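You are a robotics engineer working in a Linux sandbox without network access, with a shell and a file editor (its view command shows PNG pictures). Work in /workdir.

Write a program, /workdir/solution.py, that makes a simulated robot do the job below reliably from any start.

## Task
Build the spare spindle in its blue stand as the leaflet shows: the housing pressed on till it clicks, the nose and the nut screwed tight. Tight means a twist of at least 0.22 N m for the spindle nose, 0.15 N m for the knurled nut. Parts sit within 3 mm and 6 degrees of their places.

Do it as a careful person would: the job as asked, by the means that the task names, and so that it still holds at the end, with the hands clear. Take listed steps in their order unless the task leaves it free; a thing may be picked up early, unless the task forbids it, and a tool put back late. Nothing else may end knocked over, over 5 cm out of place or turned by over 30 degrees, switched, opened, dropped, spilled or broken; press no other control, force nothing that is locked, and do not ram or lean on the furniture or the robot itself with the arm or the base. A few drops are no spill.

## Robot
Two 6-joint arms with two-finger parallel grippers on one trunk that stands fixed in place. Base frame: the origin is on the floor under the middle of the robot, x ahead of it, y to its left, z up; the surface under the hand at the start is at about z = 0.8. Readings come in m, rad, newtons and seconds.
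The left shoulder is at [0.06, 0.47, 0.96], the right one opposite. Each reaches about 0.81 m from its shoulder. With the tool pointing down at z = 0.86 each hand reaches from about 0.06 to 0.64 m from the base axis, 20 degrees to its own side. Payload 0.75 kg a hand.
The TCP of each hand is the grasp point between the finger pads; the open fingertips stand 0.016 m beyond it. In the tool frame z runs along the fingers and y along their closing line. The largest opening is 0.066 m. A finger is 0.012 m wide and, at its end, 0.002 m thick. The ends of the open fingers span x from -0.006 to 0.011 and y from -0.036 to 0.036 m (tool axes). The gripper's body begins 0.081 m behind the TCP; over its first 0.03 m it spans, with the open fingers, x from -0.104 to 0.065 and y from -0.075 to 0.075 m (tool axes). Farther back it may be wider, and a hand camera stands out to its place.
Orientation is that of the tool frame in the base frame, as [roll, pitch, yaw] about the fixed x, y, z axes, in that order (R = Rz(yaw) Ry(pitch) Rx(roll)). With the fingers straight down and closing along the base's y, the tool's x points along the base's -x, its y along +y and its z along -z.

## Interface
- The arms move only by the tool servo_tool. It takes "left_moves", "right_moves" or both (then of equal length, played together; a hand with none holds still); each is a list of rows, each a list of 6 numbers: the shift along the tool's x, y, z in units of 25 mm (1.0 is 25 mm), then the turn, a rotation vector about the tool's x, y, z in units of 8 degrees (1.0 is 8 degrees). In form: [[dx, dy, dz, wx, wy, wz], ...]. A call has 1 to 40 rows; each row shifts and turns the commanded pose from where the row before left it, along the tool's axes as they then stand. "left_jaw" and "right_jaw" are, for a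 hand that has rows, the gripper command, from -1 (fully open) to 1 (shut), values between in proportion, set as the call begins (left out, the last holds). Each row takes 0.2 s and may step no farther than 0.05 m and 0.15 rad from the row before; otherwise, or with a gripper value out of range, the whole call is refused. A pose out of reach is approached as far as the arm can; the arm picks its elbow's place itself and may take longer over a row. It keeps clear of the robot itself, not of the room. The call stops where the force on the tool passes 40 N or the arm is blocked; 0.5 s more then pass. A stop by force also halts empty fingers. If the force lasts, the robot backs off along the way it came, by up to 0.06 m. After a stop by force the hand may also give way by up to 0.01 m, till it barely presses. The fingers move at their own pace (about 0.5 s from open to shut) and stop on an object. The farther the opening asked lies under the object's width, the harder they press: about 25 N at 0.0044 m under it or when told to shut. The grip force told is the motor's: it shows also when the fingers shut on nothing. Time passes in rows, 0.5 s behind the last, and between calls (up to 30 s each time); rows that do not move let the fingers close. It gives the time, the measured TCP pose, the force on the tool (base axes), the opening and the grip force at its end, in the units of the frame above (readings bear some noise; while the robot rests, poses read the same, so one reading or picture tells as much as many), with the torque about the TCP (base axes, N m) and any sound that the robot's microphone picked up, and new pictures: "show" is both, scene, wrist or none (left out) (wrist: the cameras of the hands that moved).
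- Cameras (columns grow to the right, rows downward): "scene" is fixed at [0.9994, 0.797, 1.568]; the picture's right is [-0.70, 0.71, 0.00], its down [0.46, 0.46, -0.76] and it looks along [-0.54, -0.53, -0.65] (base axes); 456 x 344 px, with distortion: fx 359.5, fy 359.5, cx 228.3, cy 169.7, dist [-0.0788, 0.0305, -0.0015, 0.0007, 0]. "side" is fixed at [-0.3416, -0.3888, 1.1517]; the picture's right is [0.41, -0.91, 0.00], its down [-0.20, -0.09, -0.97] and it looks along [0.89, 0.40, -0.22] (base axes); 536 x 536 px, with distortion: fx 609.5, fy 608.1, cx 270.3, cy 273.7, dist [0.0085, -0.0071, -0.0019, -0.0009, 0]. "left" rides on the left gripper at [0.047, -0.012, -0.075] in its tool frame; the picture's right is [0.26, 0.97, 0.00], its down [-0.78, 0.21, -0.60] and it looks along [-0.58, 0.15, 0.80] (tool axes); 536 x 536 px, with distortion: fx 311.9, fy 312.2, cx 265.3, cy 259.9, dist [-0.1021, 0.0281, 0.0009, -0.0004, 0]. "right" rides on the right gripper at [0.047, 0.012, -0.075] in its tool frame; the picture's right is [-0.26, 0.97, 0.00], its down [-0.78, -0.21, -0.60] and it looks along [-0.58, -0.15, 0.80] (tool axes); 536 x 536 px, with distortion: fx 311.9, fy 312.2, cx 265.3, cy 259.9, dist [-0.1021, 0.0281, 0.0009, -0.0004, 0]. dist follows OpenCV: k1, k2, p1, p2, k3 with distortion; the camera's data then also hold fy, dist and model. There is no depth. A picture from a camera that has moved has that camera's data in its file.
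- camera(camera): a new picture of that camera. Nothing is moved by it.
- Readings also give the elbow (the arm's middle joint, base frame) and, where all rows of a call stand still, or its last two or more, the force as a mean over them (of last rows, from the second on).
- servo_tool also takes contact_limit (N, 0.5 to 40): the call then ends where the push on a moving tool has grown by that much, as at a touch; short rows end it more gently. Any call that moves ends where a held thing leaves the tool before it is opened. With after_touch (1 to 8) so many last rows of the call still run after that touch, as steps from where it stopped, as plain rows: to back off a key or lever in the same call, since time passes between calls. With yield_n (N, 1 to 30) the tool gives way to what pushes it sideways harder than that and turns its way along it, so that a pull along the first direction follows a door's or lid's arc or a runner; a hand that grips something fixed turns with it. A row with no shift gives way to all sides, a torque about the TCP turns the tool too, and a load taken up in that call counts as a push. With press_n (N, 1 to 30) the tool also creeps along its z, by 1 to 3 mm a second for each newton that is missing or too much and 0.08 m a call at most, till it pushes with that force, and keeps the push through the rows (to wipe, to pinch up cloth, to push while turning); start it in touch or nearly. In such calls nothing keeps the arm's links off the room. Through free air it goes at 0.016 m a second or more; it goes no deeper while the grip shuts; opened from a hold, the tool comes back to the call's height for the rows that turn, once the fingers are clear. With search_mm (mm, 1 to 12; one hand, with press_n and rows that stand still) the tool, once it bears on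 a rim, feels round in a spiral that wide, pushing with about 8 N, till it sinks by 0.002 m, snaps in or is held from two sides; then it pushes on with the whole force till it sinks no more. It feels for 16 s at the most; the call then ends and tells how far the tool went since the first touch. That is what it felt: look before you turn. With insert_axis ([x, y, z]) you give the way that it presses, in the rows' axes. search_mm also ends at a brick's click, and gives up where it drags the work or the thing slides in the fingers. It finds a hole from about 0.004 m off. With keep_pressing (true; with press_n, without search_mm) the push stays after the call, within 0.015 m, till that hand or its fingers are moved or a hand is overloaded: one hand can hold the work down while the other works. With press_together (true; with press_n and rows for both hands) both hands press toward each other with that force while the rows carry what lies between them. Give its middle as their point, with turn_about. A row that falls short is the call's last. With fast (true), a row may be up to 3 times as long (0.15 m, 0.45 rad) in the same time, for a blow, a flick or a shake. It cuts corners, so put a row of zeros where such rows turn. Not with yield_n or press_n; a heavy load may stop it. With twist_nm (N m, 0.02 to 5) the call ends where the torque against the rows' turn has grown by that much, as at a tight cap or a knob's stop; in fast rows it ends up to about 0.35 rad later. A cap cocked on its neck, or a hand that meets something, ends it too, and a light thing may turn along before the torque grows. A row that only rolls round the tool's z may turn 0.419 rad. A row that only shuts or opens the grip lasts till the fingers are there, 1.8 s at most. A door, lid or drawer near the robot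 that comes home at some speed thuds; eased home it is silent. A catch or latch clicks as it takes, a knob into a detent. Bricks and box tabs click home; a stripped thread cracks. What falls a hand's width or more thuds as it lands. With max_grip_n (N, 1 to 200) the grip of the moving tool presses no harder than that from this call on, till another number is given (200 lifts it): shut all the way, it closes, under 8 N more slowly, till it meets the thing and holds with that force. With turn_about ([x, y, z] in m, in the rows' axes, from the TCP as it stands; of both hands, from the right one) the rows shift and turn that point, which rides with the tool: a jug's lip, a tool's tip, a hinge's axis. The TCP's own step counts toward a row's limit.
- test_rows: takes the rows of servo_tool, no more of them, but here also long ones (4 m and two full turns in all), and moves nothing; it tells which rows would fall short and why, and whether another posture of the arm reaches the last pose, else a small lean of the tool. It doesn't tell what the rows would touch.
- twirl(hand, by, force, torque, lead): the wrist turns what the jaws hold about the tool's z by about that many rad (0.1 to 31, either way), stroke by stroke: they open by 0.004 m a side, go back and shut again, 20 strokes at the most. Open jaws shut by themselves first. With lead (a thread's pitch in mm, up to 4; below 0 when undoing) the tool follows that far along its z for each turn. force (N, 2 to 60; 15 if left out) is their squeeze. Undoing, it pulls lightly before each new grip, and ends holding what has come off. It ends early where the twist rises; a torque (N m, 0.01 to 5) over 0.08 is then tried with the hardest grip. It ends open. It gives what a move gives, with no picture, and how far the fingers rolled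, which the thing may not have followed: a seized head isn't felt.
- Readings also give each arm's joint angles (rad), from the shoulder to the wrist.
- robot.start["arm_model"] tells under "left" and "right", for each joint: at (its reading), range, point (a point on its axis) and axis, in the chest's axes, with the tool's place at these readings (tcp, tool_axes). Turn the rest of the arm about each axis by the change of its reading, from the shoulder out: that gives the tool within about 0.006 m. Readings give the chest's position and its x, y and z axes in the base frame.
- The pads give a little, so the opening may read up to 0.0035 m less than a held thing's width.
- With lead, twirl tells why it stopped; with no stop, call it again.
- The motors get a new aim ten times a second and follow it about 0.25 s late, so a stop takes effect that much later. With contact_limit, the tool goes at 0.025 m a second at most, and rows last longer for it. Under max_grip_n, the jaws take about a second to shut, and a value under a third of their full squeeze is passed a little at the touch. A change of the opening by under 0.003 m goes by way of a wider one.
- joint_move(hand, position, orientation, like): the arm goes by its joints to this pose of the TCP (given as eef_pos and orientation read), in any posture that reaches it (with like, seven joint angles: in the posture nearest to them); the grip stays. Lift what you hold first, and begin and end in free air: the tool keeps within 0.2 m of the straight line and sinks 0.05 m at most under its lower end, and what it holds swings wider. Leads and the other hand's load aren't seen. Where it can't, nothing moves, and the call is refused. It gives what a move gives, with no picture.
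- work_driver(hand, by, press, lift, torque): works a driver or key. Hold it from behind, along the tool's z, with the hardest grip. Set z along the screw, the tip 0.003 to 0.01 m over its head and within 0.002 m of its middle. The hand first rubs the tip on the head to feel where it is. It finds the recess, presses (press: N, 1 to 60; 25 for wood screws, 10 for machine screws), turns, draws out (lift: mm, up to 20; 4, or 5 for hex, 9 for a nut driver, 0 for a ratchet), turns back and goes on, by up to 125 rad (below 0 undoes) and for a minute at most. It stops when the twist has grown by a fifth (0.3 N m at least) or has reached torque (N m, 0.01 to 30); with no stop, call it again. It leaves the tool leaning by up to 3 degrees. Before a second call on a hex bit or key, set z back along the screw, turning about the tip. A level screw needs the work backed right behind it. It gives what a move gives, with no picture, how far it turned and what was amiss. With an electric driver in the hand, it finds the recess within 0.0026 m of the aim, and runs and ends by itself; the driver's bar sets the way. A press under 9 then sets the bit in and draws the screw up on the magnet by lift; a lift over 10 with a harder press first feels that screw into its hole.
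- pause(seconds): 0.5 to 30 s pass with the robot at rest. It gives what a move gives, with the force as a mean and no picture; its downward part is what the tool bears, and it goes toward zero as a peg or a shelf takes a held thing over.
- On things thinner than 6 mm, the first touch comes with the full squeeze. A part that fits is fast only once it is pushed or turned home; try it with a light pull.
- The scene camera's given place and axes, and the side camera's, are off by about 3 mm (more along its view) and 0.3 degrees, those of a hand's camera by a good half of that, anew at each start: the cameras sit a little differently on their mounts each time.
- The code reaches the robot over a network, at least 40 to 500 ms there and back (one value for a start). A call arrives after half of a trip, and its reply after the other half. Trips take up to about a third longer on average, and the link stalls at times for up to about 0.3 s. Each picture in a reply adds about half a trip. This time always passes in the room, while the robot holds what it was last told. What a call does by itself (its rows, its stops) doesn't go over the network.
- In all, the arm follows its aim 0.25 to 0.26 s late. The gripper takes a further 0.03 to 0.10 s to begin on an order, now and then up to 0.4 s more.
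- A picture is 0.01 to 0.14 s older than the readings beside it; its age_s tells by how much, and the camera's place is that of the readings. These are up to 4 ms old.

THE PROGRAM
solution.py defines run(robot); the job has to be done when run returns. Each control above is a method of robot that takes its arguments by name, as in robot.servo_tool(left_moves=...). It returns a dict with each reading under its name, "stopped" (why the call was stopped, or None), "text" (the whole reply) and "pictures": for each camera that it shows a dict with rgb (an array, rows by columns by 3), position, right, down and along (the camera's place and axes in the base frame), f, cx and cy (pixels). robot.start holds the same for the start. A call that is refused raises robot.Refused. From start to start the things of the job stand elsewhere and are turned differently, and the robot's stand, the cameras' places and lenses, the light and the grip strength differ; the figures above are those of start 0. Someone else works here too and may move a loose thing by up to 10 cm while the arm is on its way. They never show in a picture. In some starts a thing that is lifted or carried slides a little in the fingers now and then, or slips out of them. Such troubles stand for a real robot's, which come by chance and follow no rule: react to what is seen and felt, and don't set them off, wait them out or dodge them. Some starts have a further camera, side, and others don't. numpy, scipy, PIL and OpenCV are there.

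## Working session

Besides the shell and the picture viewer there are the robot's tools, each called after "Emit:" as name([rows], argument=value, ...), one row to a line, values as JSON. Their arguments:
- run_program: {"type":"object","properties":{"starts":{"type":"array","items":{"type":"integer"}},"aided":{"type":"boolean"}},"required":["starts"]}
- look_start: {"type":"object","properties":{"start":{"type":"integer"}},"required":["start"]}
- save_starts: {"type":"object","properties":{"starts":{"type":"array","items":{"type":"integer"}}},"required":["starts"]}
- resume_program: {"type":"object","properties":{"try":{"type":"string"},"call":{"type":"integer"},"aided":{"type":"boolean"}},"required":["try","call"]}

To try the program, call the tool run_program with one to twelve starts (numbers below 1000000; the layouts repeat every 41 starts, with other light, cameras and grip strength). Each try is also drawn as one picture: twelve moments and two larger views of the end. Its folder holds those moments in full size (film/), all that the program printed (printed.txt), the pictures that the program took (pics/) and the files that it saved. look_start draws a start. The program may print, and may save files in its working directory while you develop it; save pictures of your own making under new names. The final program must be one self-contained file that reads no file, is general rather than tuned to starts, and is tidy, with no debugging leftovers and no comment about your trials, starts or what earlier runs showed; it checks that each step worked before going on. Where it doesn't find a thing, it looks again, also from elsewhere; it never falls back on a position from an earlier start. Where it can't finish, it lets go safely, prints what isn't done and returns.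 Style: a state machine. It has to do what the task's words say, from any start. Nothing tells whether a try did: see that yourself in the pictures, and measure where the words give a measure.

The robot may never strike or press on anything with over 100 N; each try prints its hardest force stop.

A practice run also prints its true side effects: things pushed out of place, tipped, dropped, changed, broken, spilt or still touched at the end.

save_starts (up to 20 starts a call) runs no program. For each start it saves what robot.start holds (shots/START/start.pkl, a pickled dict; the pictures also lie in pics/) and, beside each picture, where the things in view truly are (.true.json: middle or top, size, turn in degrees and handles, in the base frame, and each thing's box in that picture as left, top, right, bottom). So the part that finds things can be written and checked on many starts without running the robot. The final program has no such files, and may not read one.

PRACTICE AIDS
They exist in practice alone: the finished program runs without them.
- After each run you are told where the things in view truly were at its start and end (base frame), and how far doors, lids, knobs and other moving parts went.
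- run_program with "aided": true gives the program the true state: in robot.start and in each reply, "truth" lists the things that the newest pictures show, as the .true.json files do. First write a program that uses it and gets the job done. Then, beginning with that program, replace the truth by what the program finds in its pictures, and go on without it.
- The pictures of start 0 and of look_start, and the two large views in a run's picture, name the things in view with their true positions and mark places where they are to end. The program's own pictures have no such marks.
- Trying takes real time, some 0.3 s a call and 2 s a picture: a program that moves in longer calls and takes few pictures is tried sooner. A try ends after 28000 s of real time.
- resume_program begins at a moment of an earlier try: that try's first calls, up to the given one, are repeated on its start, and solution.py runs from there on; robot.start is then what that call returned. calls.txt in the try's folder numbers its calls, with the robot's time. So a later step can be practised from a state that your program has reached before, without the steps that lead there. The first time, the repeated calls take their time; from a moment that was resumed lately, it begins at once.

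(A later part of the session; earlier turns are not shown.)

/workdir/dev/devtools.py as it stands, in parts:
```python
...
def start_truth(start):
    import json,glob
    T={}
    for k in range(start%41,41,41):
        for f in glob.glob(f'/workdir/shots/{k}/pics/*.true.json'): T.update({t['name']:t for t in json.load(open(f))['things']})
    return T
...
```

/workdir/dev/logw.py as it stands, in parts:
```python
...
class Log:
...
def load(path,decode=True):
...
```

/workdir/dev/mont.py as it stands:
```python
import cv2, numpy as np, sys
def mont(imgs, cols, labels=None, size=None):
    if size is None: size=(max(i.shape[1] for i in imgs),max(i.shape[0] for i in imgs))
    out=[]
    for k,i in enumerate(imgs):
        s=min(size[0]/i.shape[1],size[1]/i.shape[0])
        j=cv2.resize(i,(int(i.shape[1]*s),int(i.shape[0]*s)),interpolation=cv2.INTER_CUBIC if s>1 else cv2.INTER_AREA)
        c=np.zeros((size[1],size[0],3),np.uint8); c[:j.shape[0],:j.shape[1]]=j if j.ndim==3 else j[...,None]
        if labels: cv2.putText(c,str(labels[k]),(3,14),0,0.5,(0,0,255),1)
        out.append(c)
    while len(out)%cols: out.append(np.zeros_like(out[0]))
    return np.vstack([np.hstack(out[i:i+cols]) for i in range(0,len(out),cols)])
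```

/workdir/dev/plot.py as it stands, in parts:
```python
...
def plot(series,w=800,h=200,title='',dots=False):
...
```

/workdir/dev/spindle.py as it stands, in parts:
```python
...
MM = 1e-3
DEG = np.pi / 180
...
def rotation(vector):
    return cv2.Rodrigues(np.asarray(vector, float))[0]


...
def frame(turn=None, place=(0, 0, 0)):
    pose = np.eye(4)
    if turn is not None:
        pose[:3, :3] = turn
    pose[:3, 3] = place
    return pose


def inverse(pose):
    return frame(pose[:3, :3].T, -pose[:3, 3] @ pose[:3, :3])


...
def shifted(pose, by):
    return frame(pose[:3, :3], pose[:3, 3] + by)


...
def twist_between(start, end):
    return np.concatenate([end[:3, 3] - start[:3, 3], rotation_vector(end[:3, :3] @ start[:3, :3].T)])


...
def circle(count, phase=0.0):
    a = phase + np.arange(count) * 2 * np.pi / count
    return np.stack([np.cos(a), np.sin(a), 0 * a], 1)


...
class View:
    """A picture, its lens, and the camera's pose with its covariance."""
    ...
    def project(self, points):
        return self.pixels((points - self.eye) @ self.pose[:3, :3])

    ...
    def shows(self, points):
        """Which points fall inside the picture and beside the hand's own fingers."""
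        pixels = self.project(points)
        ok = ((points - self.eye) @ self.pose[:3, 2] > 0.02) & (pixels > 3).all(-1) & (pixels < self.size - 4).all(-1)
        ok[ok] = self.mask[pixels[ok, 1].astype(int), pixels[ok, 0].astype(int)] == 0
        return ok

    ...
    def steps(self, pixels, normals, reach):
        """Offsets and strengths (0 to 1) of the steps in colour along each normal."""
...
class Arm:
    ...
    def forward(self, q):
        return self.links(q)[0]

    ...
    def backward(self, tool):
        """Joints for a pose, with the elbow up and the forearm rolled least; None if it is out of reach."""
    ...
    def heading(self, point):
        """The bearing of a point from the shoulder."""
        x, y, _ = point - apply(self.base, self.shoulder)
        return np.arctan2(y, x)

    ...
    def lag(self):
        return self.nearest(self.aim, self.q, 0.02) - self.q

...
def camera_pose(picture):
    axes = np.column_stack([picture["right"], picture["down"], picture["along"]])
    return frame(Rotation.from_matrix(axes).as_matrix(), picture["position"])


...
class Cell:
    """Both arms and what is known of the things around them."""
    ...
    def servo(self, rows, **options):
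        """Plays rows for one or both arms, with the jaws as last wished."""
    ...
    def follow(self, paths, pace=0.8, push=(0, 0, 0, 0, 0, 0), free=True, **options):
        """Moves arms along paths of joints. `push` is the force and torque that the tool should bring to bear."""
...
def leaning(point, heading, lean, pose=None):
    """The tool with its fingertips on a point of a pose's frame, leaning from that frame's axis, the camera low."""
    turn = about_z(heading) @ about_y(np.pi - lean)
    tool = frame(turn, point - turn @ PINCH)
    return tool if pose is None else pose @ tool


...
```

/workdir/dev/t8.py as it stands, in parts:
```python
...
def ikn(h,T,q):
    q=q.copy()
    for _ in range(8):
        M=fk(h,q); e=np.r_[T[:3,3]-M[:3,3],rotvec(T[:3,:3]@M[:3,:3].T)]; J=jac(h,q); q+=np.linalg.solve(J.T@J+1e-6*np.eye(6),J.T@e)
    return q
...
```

```bash
cd /workdir; cat > dev/stops.py <<'E'
import sys; sys.path.insert(0,'/workdir/dev')
from logw import load
import glob
for d in sorted(glob.glob('/workdir/runs/'+sys.argv[1]+'*')):
    for e in load(d+'/log.pkl',False):
        r=e['r']
        if r.get('stopped') or r.get('refused') or any('sound' in k or 'hear' in k for k in r):
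            print(d[-12:],e['n'],e['name'],{k:(len(v) if isinstance(v,list) else v) for k,v in e['kw'].items()},r.get('stopped'),r.get('refused'),{k:v for k,v in r.items() if 'sound' in k or 'hear' in k})
E
cat > dev/show.py <<'E'
import sys,glob,cv2; sys.path.insert(0,'/workdir/dev')
from mont import mont
import numpy as np
d=glob.glob('/workdir/runs/'+sys.argv[1]+'*')[0]; ims=[];lab=[]
for k in sys.argv[2:]:
    f=glob.glob(f'{d}/my/{int(k):03d}_*')[0]; im=cv2.imread(f)
    for j in range(im.shape[1]//im.shape[0]): ims.append(im[:,j*im.shape[0]:(j+1)*im.shape[0]]); lab.append(f.split('/')[-1])
cv2.imwrite('/workdir/v/a.png',mont(ims,min(3,len(ims)),lab))
E
python dev/stops.py 012; python dev/show.py 012 7 9 10 13; python - <<'E'
import sys; sys.path.insert(0,'/workdir/dev')
from logw import load
L=load('runs/012_start1/log.pkl',False)
print([(e['n'],round(e['dt'],1),len(e['kw'].get('left_moves',e['kw'].get('right_moves',[]))),len(e['r'].get('pictures') or [])) for e in L[1:]])
E
```

```text
s/012_start1 3 joint_move {'hand': 'right', 'position': 3, 'orientation': 3} stopped (right hand): the force on the tool passed its limit at 40 N (the readings are from after the stop); the commanded pose is now the measured one None {}
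[(1, 1.8, 1, 2), (2, 0.9, 0, 0), (3, 0.9, 0, 0), (4, 1.8, 13, 0), (5, 1.7, 1, 1), (6, 3.7, 14, 0), (7, 1.7, 1, 1), (8, 3.9, 22, 0), (9, 1.5, 1, 1), (10, 1.6, 10, 0), (11, 1.3, 10, 0), (12, 1.6, 1, 1), (13, 2.2, 15, 0), (14, 1.5, 1, 1), (15, 2.9, 21, 0), (16, 1.6, 1, 1), (17, 1.3, 8, 0), (18, 0.6, 0, 0), (19, 3.1, 25, 0), (20, 1.6, 1, 1), (21, 2.3, 12, 0), (22, 1.6, 1, 1), (23, 0.7, 1, 0), (24, 0.6, 1, 0), (25, 0.6, 1, 0), (26, 1.5, 3, 0), (27, 3.5, 13, 0), (28, 1.8, 1, 1), (29, 1.4, 0, 1), (30, 3.2, 16, 0), (31, 1.4, 4, 0), (32, 2.5, 14, 0), (33, 2.4, 1, 2), (34, 1.3, 1, 0), (35, 0.7, 1, 0), (36, 0.7, 1, 0), (37, 0.8, 1, 0), (38, 0.9, 1, 0), (39, 0.8, 1, 0), (40, 2.1, 1, 2), (41, 1.5, 1, 0), (42, 0.9, 1, 0), (43, 2.1, 1, 2), (44, 1.3, 1, 0), (45, 0.8, 1, 0), (46, 0.8, 0, 0), (47, 0.7, 1, 0), (48, 0.8, 1, 0), (49, 1.0, 1, 0), (50, 0.9, 1, 0), (51, 1.1, 1, 0), (52, 1.4, 1, 0), (53, 1.3, 1, 0), (54, 1.2, 1, 0), (55, 1.4, 1, 0), (56, 2.8, 1, 2), (57, 3.5, 3, 0), (58, 2.2, 15, 0), (59, 2.1, 1, 2), (60, 1.5, 0, 1), (61, 0.6, 0, 0)]
```

View /workdir/v/a.png

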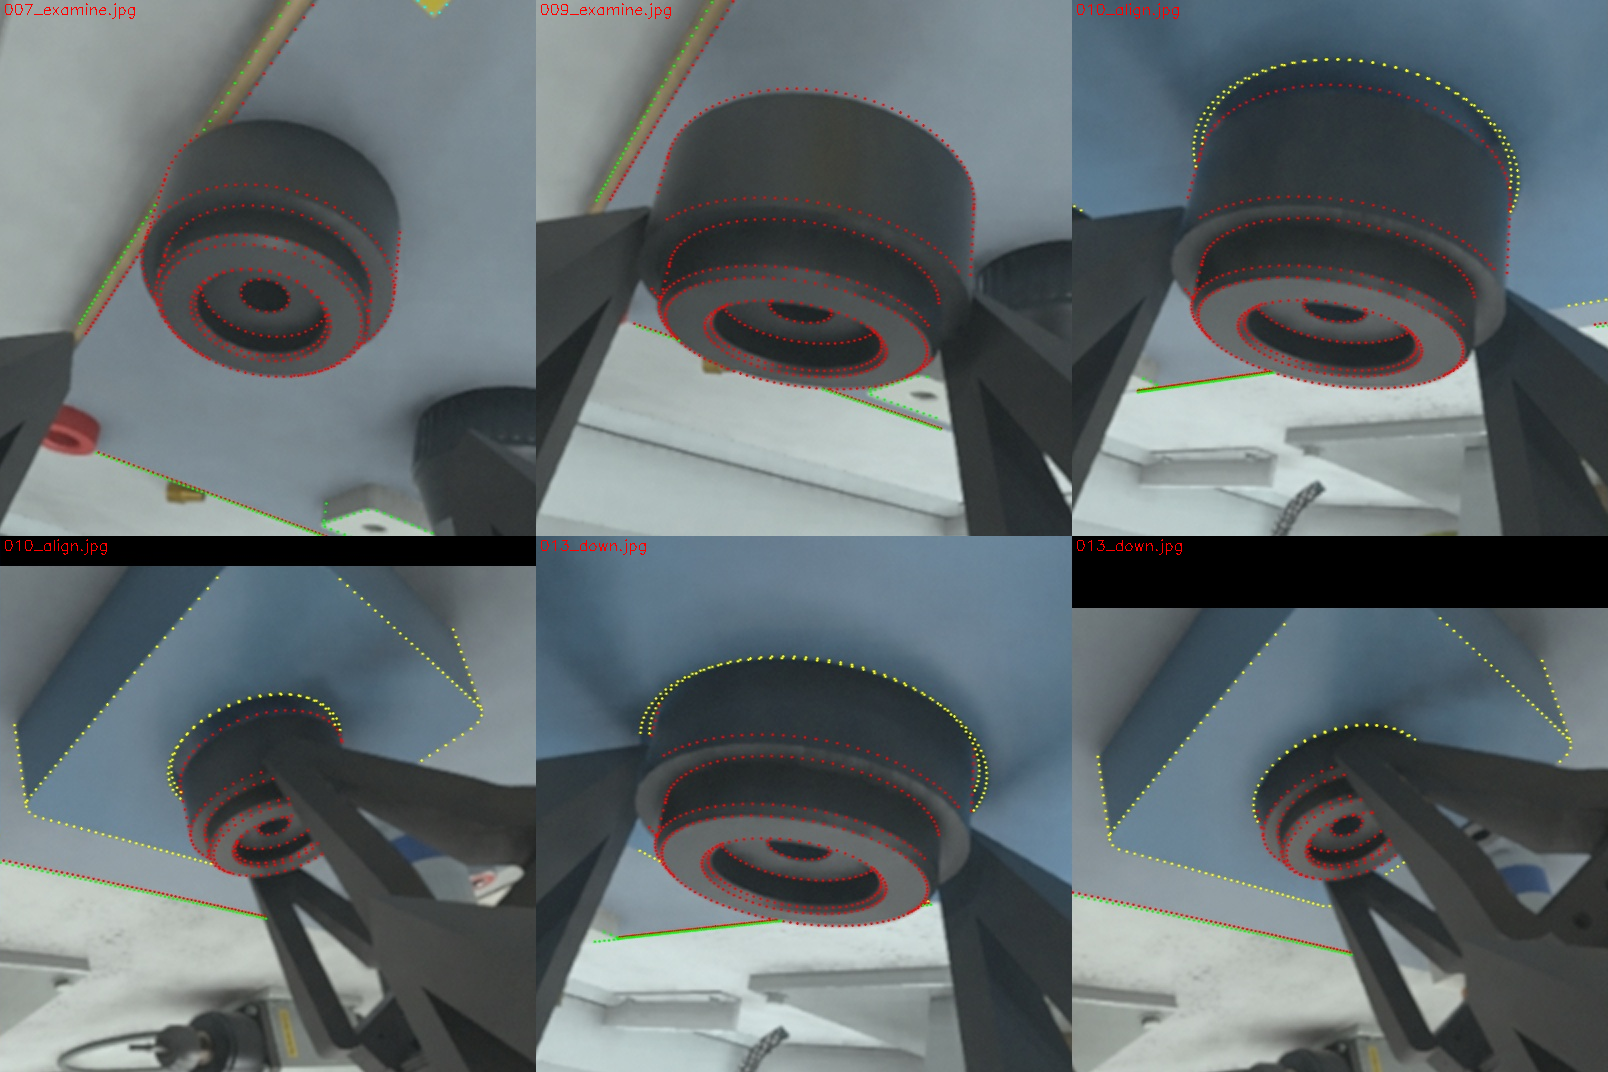

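```bash
cd /workdir; cp solution.py dev/exp_cover.py; cat > solution.py <<'E'
import sys; sys.path.insert(0,'/workdir/dev')
from devtools import *
def run(robot):
    robot=Log(robot); c=Cell(robot); out=[]
    for a in c.arms: c.follow({a:[a.parked]})
    c.follow({a:[a.backward(leaning(np.array([0.4,0.12*a.sign,1.03]),a.heading(np.array([0.4,0.12*a.sign,1.03])),0.6))] for a in c.arms})
    U=np.array([25,25,25]+[8*DEG*1e3]*3)
    plan=[[0,8,0,0,0,0]]+[[0,0.2,0,0,0,0]]*30+[[0,0,0,0,0,30]]+[[0,0,0,0,0,1]]*30+[[0,0,3*(-1)**k,0,0,1] for k in range(30)]+[[0,0,0,0,-30,0]]+[[0,0,0,0,-1,0]]*30+[[0,0,15,0,0,0]]+[[0,0,0.3,0,0,0]]*30
    for row in plan:
        r=c.servo({a:[(np.array(row)/U).tolist()] for a in c.arms})
        for a in c.arms: a.aim=a.aim@frame(rotation(np.array(row[3:])*1e-3),np.array(row[:3])*1e-3)
        out.append([(a.q,a.lag(),twist_between(frame(),inverse(a.forward(a.q))@a.aim)) for a in c.arms])
    pickle.dump(np.array(out),open('steps.pkl','wb'))
E
cat > dev/t16.py <<'E'
import sys; sys.path.insert(0,'/workdir/dev')
from plot import *; import pickle
o=pickle.load(open(sys.argv[1],'rb'))*1e3
cv2.imwrite('v/a.png',np.vstack([np.hstack([plot([o[:,0,1,j],o[:,1,1,j]],900,170,f'joint {j} lag'),plot([o[:,0,2,j],o[:,1,2,j]],900,170,f'tool {j} lag')]) for j in range(6)]))
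E
```

```text
(no output)
```

Emit:
run_program(starts=[1])

```text
start 1: the program ran to its end; ended at 140 s after 157 calls; force stops 1, the hardest at 54 N; side effects: none; picture: runs/013_start1/film.png
truly, at the start (base frame, m): rear cover middle [0.294, -0.126, 0.823], turned 50.0 degrees; small bearing middle [0.42, 0.235, 0.816], turned 82.0 degrees; rotor middle [0.475, 0.215, 0.89], turned -90.0 degrees; cooling fan middle [0.31, 0.171, 0.815], turned 92.0 degrees; large bearing middle [0.282, 0.015, 0.816], turned 177.0 degrees; dust ring middle [0.285, -0.266, 0.814], turned -29.0 degrees; brass collet middle [0.357, -0.306, 0.806], turned -49.0 degrees; long trimming burr middle [0.485, -0.23, 0.835], turned -90.0 degrees; motor housing middle [0.425, 0.156, 0.847], turned 11.0 degrees; spindle nose middle [0.397, -0.149, 0.828], turned -118.0 degrees; knurled nut middle [0.392, 0.077, 0.821], turned 30.0 degrees; spindle build stand middle [0.395, -0.01, 0.826], turned -90.0 degrees; spindle kit board middle [0.4, -0.01, 0.82], turned -90.0 degrees; spindle leaflet middle [0.4, 0.532, 0.933], turned -90.0 degrees; toggle clamp lever middle [0.629, -0.097, 0.917], turned to -0.0 degrees (shut 0.0, open 62.0); black router burr middle [0.69, 0.181, 0.85], turned 0.0 degrees
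truly, at the end (base frame, m): rear cover middle [0.294, -0.126, 0.823], turned 50.0 degrees; small bearing middle [0.42, 0.235, 0.816], turned 82.0 degrees; rotor middle [0.475, 0.215, 0.89], turned -90.0 degrees; cooling fan middle [0.31, 0.171, 0.815], turned 92.0 degrees; large bearing middle [0.282, 0.015, 0.816], turned 177.0 degrees; dust ring middle [0.285, -0.266, 0.814], turned -29.0 degrees; brass collet middle [0.357, -0.306, 0.806], turned -49.0 degrees; long trimming burr middle [0.485, -0.23, 0.835], turned -90.0 degrees; motor housing middle [0.425, 0.156, 0.847], turned 11.0 degrees; spindle nose middle [0.397, -0.149, 0.828], turned -118.0 degrees; knurled nut middle [0.392, 0.077, 0.821], turned 30.0 degrees; spindle build stand middle [0.395, -0.01, 0.826], turned -90.0 degrees; spindle kit board middle [0.4, -0.01, 0.82], turned -90.0 degrees; toggle clamp lever middle [0.629, -0.097, 0.917], turned to -0.0 degrees (shut 0.0, open 62.0); black router burr middle [0.69, 0.181, 0.85], turned 0.0 degrees; collet nut middle [0.69, 0.208, 0.85], turned 0.0 degrees
truly, parts that move: toggle clamp lever turns from 0 (shut) to 62 (open) degrees: -0 at the start, -0 to -0 on the way, -0 at the end
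```

```bash
cd /workdir; python dev/t16.py runs/013_start1/steps.pkl
```

```text
(no output)
```

View /workdir/v/a.png

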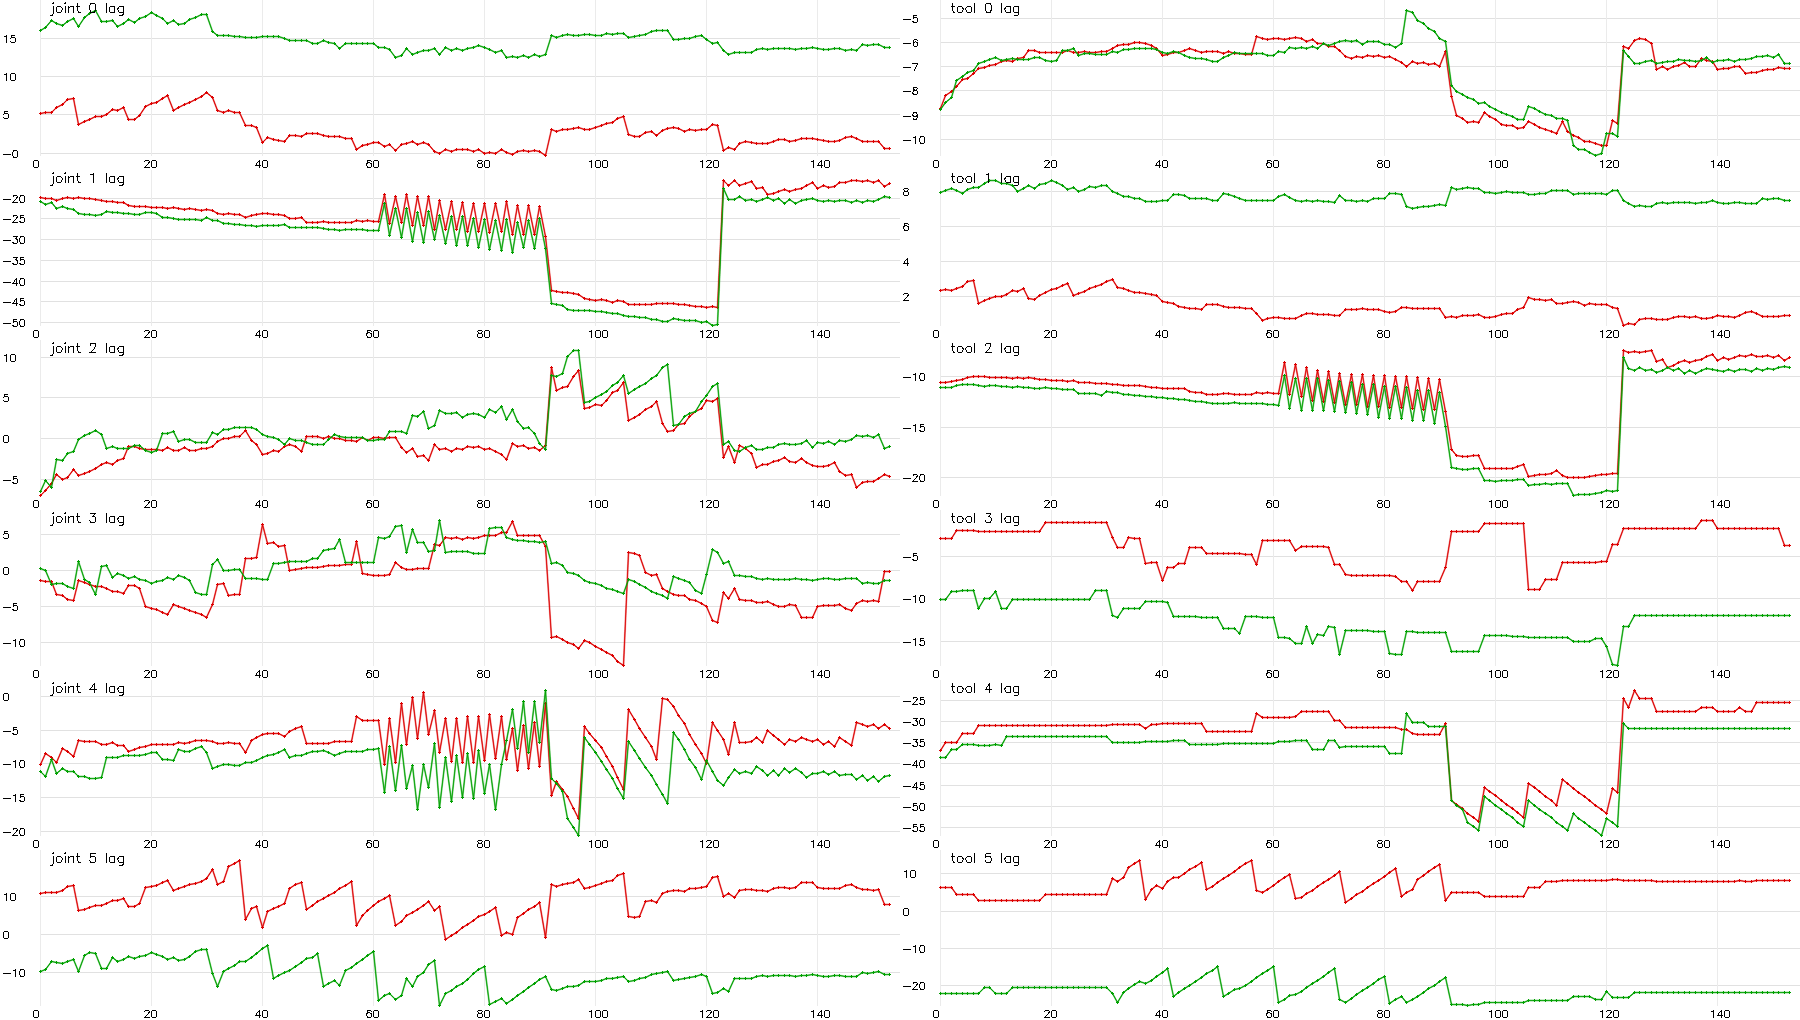

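```bash
cd /workdir; python dev/stops.py 013; cat > dev/t17.py <<'E'
import sys; sys.path.insert(0,'/workdir/dev')
from t8 import *; import pickle
L=load('runs/013_start1/log.pkl',False)
for e in L[:4]: print(e['n'],e['r']['time_s'],e['r']['left_eef_pos'],e['r']['right_eef_pos'],e['r']['right_joint angles'],e['r']['right_force'],len(e['kw'].get('right_moves',[])))
for e in L[96:120]: print(e['r']['right_eef_pos'],e['r']['right_orientation'],e['r']['right_joint angles'])
o=pickle.load(open('runs/009_start0/steps.pkl','rb'))
def q_rpy(T,s): return frame(Rot.from_euler('xyz',np.round(Rot.from_matrix(T[:3,:3]).as_euler('xyz')/s)*s).as_matrix(),T[:3,3])
def q_rv(T,s): return frame(Rot.from_rotvec(np.round(Rot.from_matrix(T[:3,:3]).as_rotvec()/s)*s).as_matrix(),T[:3,3])
def q_qu(T,s): return frame(Rot.from_quat(np.round(Rot.from_matrix(T[:3,:3]).as_quat()/s)*s).as_matrix(),T[:3,3])
for name,f in (('none',lambda T:T),('rpy.01',lambda T:q_rpy(T,.01)),('rpy.5deg',lambda T:q_rpy(T,np.radians(.5))),('rv',lambda T:q_rv(T,.01)),('quat',lambda T:q_qu(T,.01))):
    R=[]
    for h in SH:
        for k0 in (0,30,60,90,120,150):
            lag=np.array([ikn(h,f(fk(h,e[1][h][0])),e[1][h][0])-e[1][h][1] for e in o[k0+6:k0+12]]); R.append(lag.std(0))
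    print(name,np.mean(R,0)*1e3)
E
python dev/t17.py
```

```text
s/013_start1 2 servo_tool {'right_moves': 23, 'right_jaw': -1.0} stopped in row 22 (right hand): the force on the tool passed its limit at 54 N (the readings are from after the stop); the commanded pose is now the measured one None {}
0 0.0 [0.3182, 0.1573, 1.0333] [0.2592, -0.1299, 1.1115] [1.04, 0.148, 0.0, 1.211, 0.002, 1.794, 1.038] [-0.2, -0.5, 0.2] 0
1 4.5 [0.325, 0.3397, 1.0697] [0.2592, -0.1297, 1.1117] [1.04, 0.148, 0.0, 1.21, 0.002, 1.794, 1.04] [-1.0, -0.6, -0.1] 0
2 9.3 [0.3248, 0.3401, 1.0692] [0.3198, -0.2865, 1.0903] [0.597, -0.449, 0.0, 1.984, 0.033, 1.112, 0.103] [-0.8, 2.7, -0.7] 23
3 12.6 [0.3996, 0.1241, 1.0348] [0.4021, -0.1269, 1.0374] [0.789, 0.066, 0.0, 1.676, -0.003, 0.819, 0.012] [-2.7, -4.3, -1.5] 13
[0.3964, -0.1134, 1.0311] [3.082, 0.599, -2.473] [0.827, 0.08, 0.0, 1.686, -0.044, 0.777, 0.162]
[0.3962, -0.1134, 1.0309] [3.082, 0.599, -2.473] [0.827, 0.08, 0.0, 1.688, -0.044, 0.777, 0.162]
[0.3962, -0.1135, 1.0308] [3.082, 0.599, -2.473] [0.827, 0.079, 0.0, 1.688, -0.044, 0.775, 0.162]
[0.3961, -0.1136, 1.0307] [3.082, 0.597, -2.473] [0.827, 0.079, 0.0, 1.688, -0.042, 0.775, 0.162]
[0.396, -0.1136, 1.0307] [3.082, 0.597, -2.473] [0.827, 0.079, 0.0, 1.689, -0.042, 0.775, 0.161]
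[0.3959, -0.1137, 1.0306] [3.082, 0.597, -2.473] [0.827, 0.079, 0.0, 1.689, -0.042, 0.775, 0.161]
[0.3964, -0.1129, 1.0297] [3.08, 0.606, -2.473] [0.827, 0.079, 0.0, 1.696, -0.044, 0.761, 0.162]
[0.3963, -0.113, 1.0296] [3.08, 0.606, -2.473] [0.827, 0.079, 0.0, 1.696, -0.044, 0.761, 0.162]
[0.3962, -0.113, 1.0295] [3.08, 0.606, -2.473] [0.827, 0.079, 0.0, 1.696, -0.044, 0.761, 0.162]
[0.3961, -0.1131, 1.0295] [3.08, 0.606, -2.473] [0.827, 0.077, 0.0, 1.698, -0.044, 0.761, 0.162]
[0.3961, -0.1132, 1.0294] [3.08, 0.606, -2.473] [0.827, 0.077, 0.0, 1.698, -0.044, 0.761, 0.162]
[0.396, -0.1132, 1.0294] [3.08, 0.606, -2.473] [0.827, 0.077, 0.0, 1.698, -0.044, 0.759, 0.162]
[0.3959, -0.1133, 1.0294] [3.08, 0.606, -2.473] [0.827, 0.077, 0.0, 1.698, -0.044, 0.759, 0.162]
[0.3959, -0.1133, 1.0294] [3.08, 0.606, -2.473] [0.827, 0.077, 0.0, 1.7, -0.044, 0.759, 0.162]
[0.3965, -0.1126, 1.0293] [3.08, 0.613, -2.473] [0.827, 0.077, 0.0, 1.703, -0.044, 0.749, 0.162]
[0.3964, -0.1127, 1.0293] [3.08, 0.613, -2.473] [0.827, 0.075, 0.0, 1.703, -0.044, 0.749, 0.162]
[0.3964, -0.1128, 1.0292] [3.08, 0.613, -2.473] [0.827, 0.075, 0.0, 1.703, -0.044, 0.749, 0.162]
[0.3963, -0.1129, 1.0292] [3.08, 0.613, -2.473] [0.827, 0.075, 0.0, 1.705, -0.044, 0.747, 0.162]
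[0.3964, -0.113, 1.0291] [3.08, 0.613, -2.473] [0.827, 0.075, 0.0, 1.705, -0.045, 0.747, 0.162]
[0.3963, -0.1131, 1.0291] [3.08, 0.613, -2.473] [0.827, 0.075, 0.0, 1.705, -0.045, 0.747, 0.162]
[0.3963, -0.1131, 1.0291] [3.08, 0.613, -2.473] [0.827, 0.075, 0.0, 1.705, -0.045, 0.747, 0.162]
[0.3962, -0.1132, 1.0291] [3.08, 0.613, -2.473] [0.827, 0.073, 0.0, 1.707, -0.045, 0.747, 0.162]
[0.396, -0.113, 1.0276] [3.081, 0.618, -2.472] [0.827, 0.073, 0.0, 1.714, -0.045, 0.737, 0.162]
[0.3959, -0.1131, 1.0275] [3.081, 0.618, -2.472] [0.827, 0.073, 0.0, 1.714, -0.045, 0.735, 0.162]
none [1.5386 1.6123 2.0851 3.2492 2.6661 4.0503]
rpy.01 [2.3694 1.8903 3.0758 6.6722 4.6474 8.2227]
rpy.5deg [2.3808 1.8049 2.9968 6.9709 4.2671 8.5977]
rv [1.9654 1.8988 2.9052 4.8603 4.4643 5.8549]
quat [ 3.7921  2.7256  4.9237 11.4931  8.0874 13.3306]
```

View /workdir/runs/013_start1/film.png

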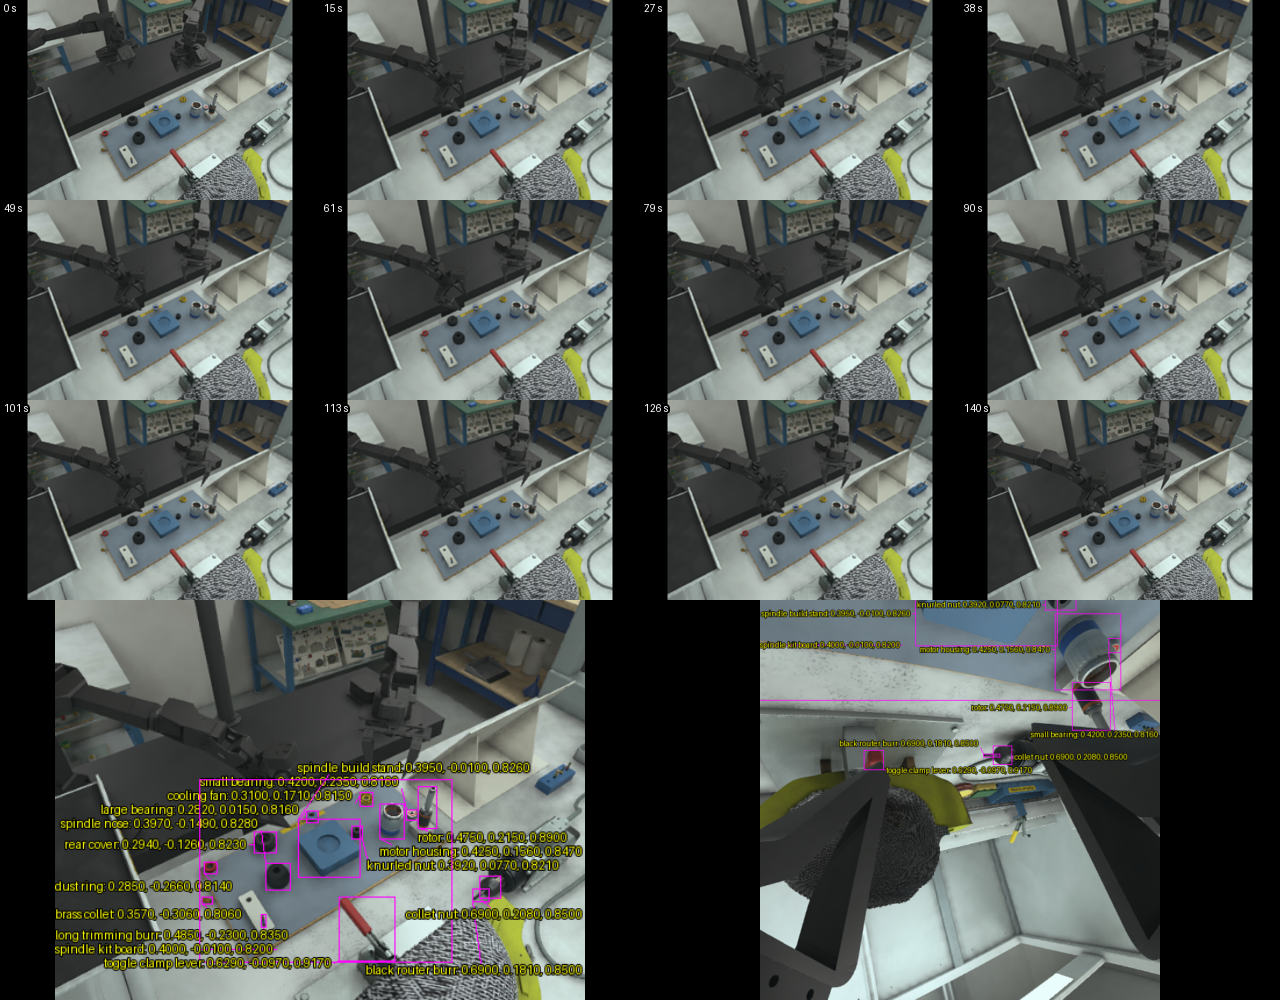

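```bash
cd /workdir; cat > dev/t18.py <<'E'
from devtools import *
ims=[];lab=[]
for s in range(41):
    r=pickle.load(open(f'shots/{s}/start.pkl','rb')); S=np.r_[start_truth(s)['spindle build stand']['centre'][:2],0.81]
    for c in ('scene','side'):
        if c in r['pictures']:
            p=r['pictures'][c]; v=View(p,shifted(camera_pose(p),-S))
            if v.shows(np.array([[0,-0.45,0.3],[0,-0.55,0.2],[0.1,-0.5,0.1]])).all(): ims.append(((p['rgb'][...,::-1]/255.)**0.8*255).astype(np.uint8)); lab.append(f'{s} {c} {(v.eye*100).round()}')
print(lab)
cv2.imwrite('v/a.png',mont(ims[:12],4,lab,(456,400)))
E
python dev/t18.py
```

```text
['0 scene [60. 81. 76.]', '2 side [-68.  87.  51.]', '3 scene [59. 69. 80.]', '4 side [-107.  100.   73.]', '5 scene [-43. -32.  98.]', '5 side [-42. 106.  46.]', '7 side [54. 89. 44.]', '8 scene [-76.  74.  75.]', '8 side [72. 72. 39.]', '9 scene [-94.  96.  96.]', '10 scene [-86. -78.  85.]', '10 side [-80.  83.  57.]', '12 scene [56. 58. 74.]', '13 scene [46. 76. 80.]', '13 side [-104. -116.   87.]', '14 scene [63. 73. 83.]', '15 scene [59. 70. 84.]', '16 scene [-45. -30.  99.]', '18 side [75. 83. 47.]', '19 side [55. 92. 56.]', '20 scene [69. 62. 83.]', '21 side [-84.  87.  48.]', '23 side [-121.   88.   55.]', '24 scene [ 44. -31.  86.]', '24 side [-49. 102.  59.]', '25 scene [-59.  90.  65.]', '26 scene [-52.   0.  70.]', '27 scene [51. 86. 73.]', '28 scene [61. 50. 80.]', '28 side [ -97. -120.   85.]', '29 scene [55. 84. 69.]', '30 scene [64. 68. 85.]', '31 scene [-79. -50. 115.]', '32 scene [-69.  80.  69.]', '33 scene [-58. -65. 111.]', '33 side [-54. 101.  51.]', '34 scene [ -91. -105.  117.]', '35 scene [48. 89. 77.]', '36 scene [46. 92. 71.]', '38 scene [-84. -69.  94.]', '38 side [-97. 110.  70.]', '39 side [71. 74. 39.]',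 '40 side [-98. 109.  70.]']
```

View /workdir/v/a.png

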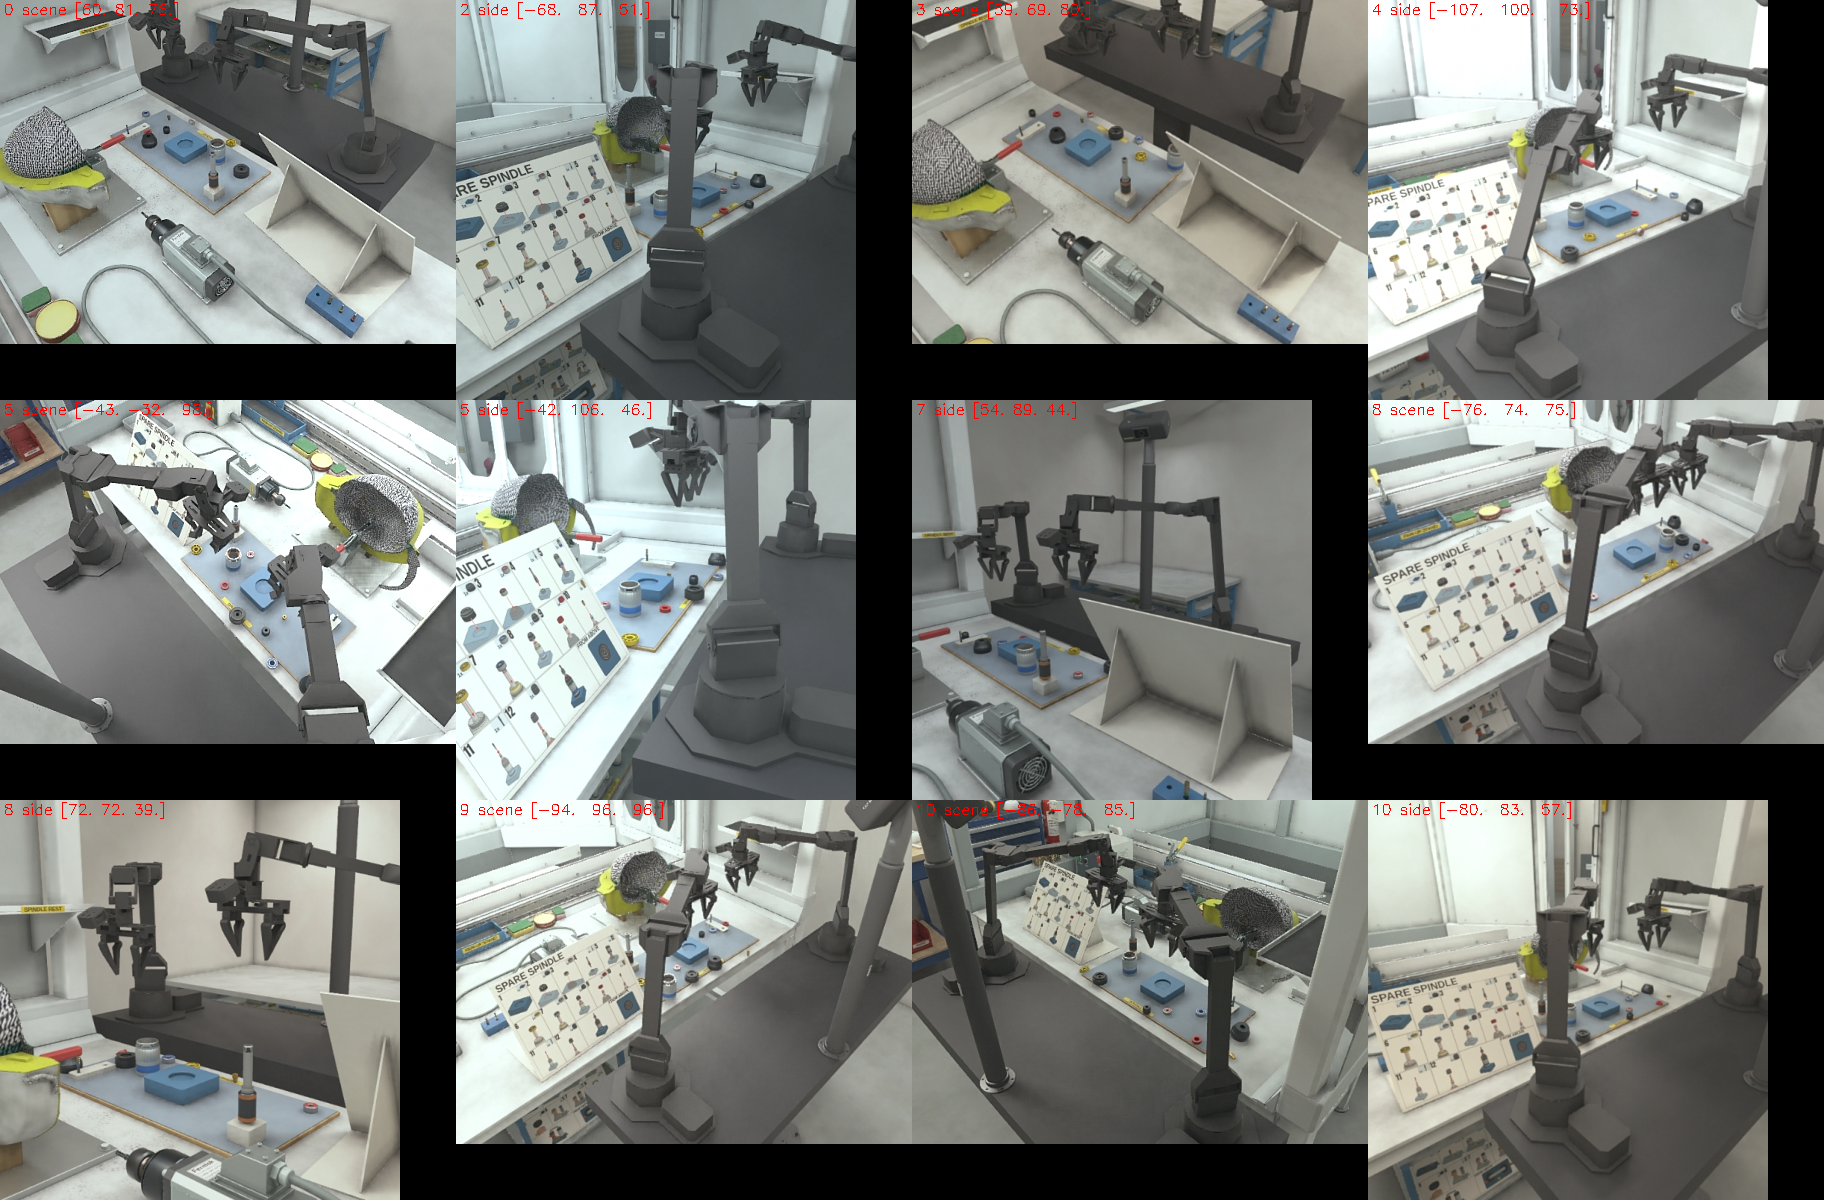

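```bash
cd /workdir; cat > dev/t19.py <<'E'
from devtools import *
def getview(s,c):
    r=pickle.load(open(f'shots/{s}/start.pkl','rb')); S=np.r_[start_truth(s)['spindle build stand']['centre'][:2],0.81]
    p=r['pictures'][c]; return View(p,shifted(camera_pose(p),-S))
def ortho(v,o,ex,ey,xr,yr,s):
    X,Y=np.meshgrid(np.arange(xr[0],xr[1],1/s),np.arange(yr[1],yr[0],-1/s))
    W=np.array(o)*MM+(X[...,None]*np.array(ex)+Y[...,None]*np.array(ey))*MM; u=v.project(W).astype(np.float32)
    im=cv2.remap(v.rgb,u[...,0],u[...,1],cv2.INTER_LINEAR)[...,::-1].copy()
    for x in range(xr[0],xr[1],50):
        for y in range(yr[0],yr[1],50): cv2.circle(im,(int((x-xr[0])*s),int((yr[1]-y)*s)),2,(0,0,255) if x==0 or y==0 else (0,255,0) if x%100==0 and y%100==0 else (0,120,0),-1)
    return im
if __name__=='__main__':
  ims=[];lab=[]
  for z in (280,320):
    for s,c in ((0,'scene'),(10,'scene'),(5,'scene'),(24,'scene'),(4,'side'),(15,'scene')):
        ims.append(ortho(getview(s,c),(0,0,z),(1,0,0),(0,1,0),(-250,350),(-750,-200),0.5)); lab.append(f'{s} z{z}')
  cv2.imwrite('v/a.png',mont(ims,6,lab))
E
python dev/t19.py
```

```text
(no output)
```

View /workdir/v/a.png

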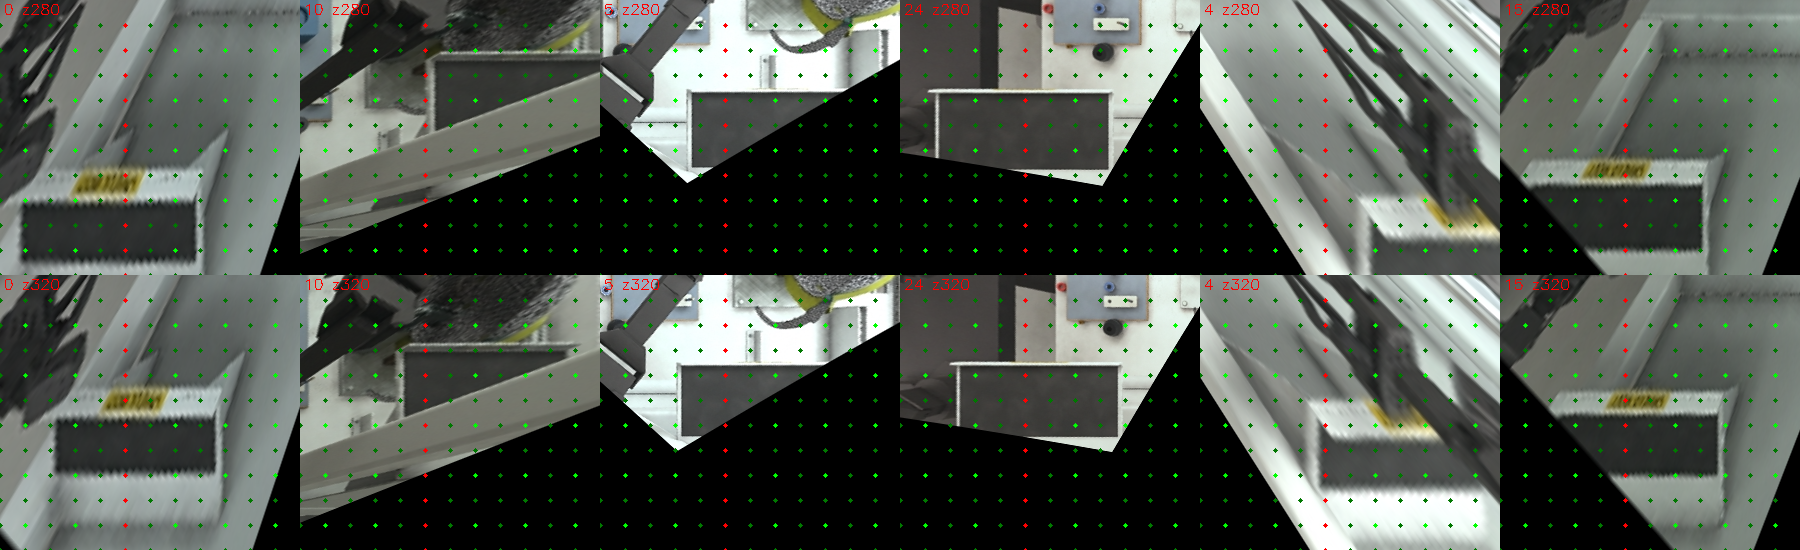

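```bash
cd /workdir; cat > dev/t20.py <<'E'
from t19 import *
ims=[];lab=[]
for s,c,z in ((24,'scene',-10),(5,'scene',-10),(24,'scene',110),(5,'scene',110),(26,'scene',110),(26,'scene',220),(24,'scene',220),(5,'scene',220)):
    ims.append(ortho(getview(s,c),(0,0,z),(1,0,0),(0,1,0),(-300,600),(-650,400),0.45)); lab.append(f'{s} z{z}')
a=mont(ims,4,lab); ims=[];lab=[]
for s,c,y in ((0,'scene',-515),(7,'side',-515),(4,'side',-515),(8,'side',-515)):
    ims.append(ortho(getview(s,c),(0,y,0),(1,0,0),(0,0,1),(-300,600),(-100,600),0.45)); lab.append(f'{s} y{y}')
cv2.imwrite('v/a.png',np.vstack([a,mont(ims,4,lab)]))
E
python dev/t20.py
```

```text
(no output)
```

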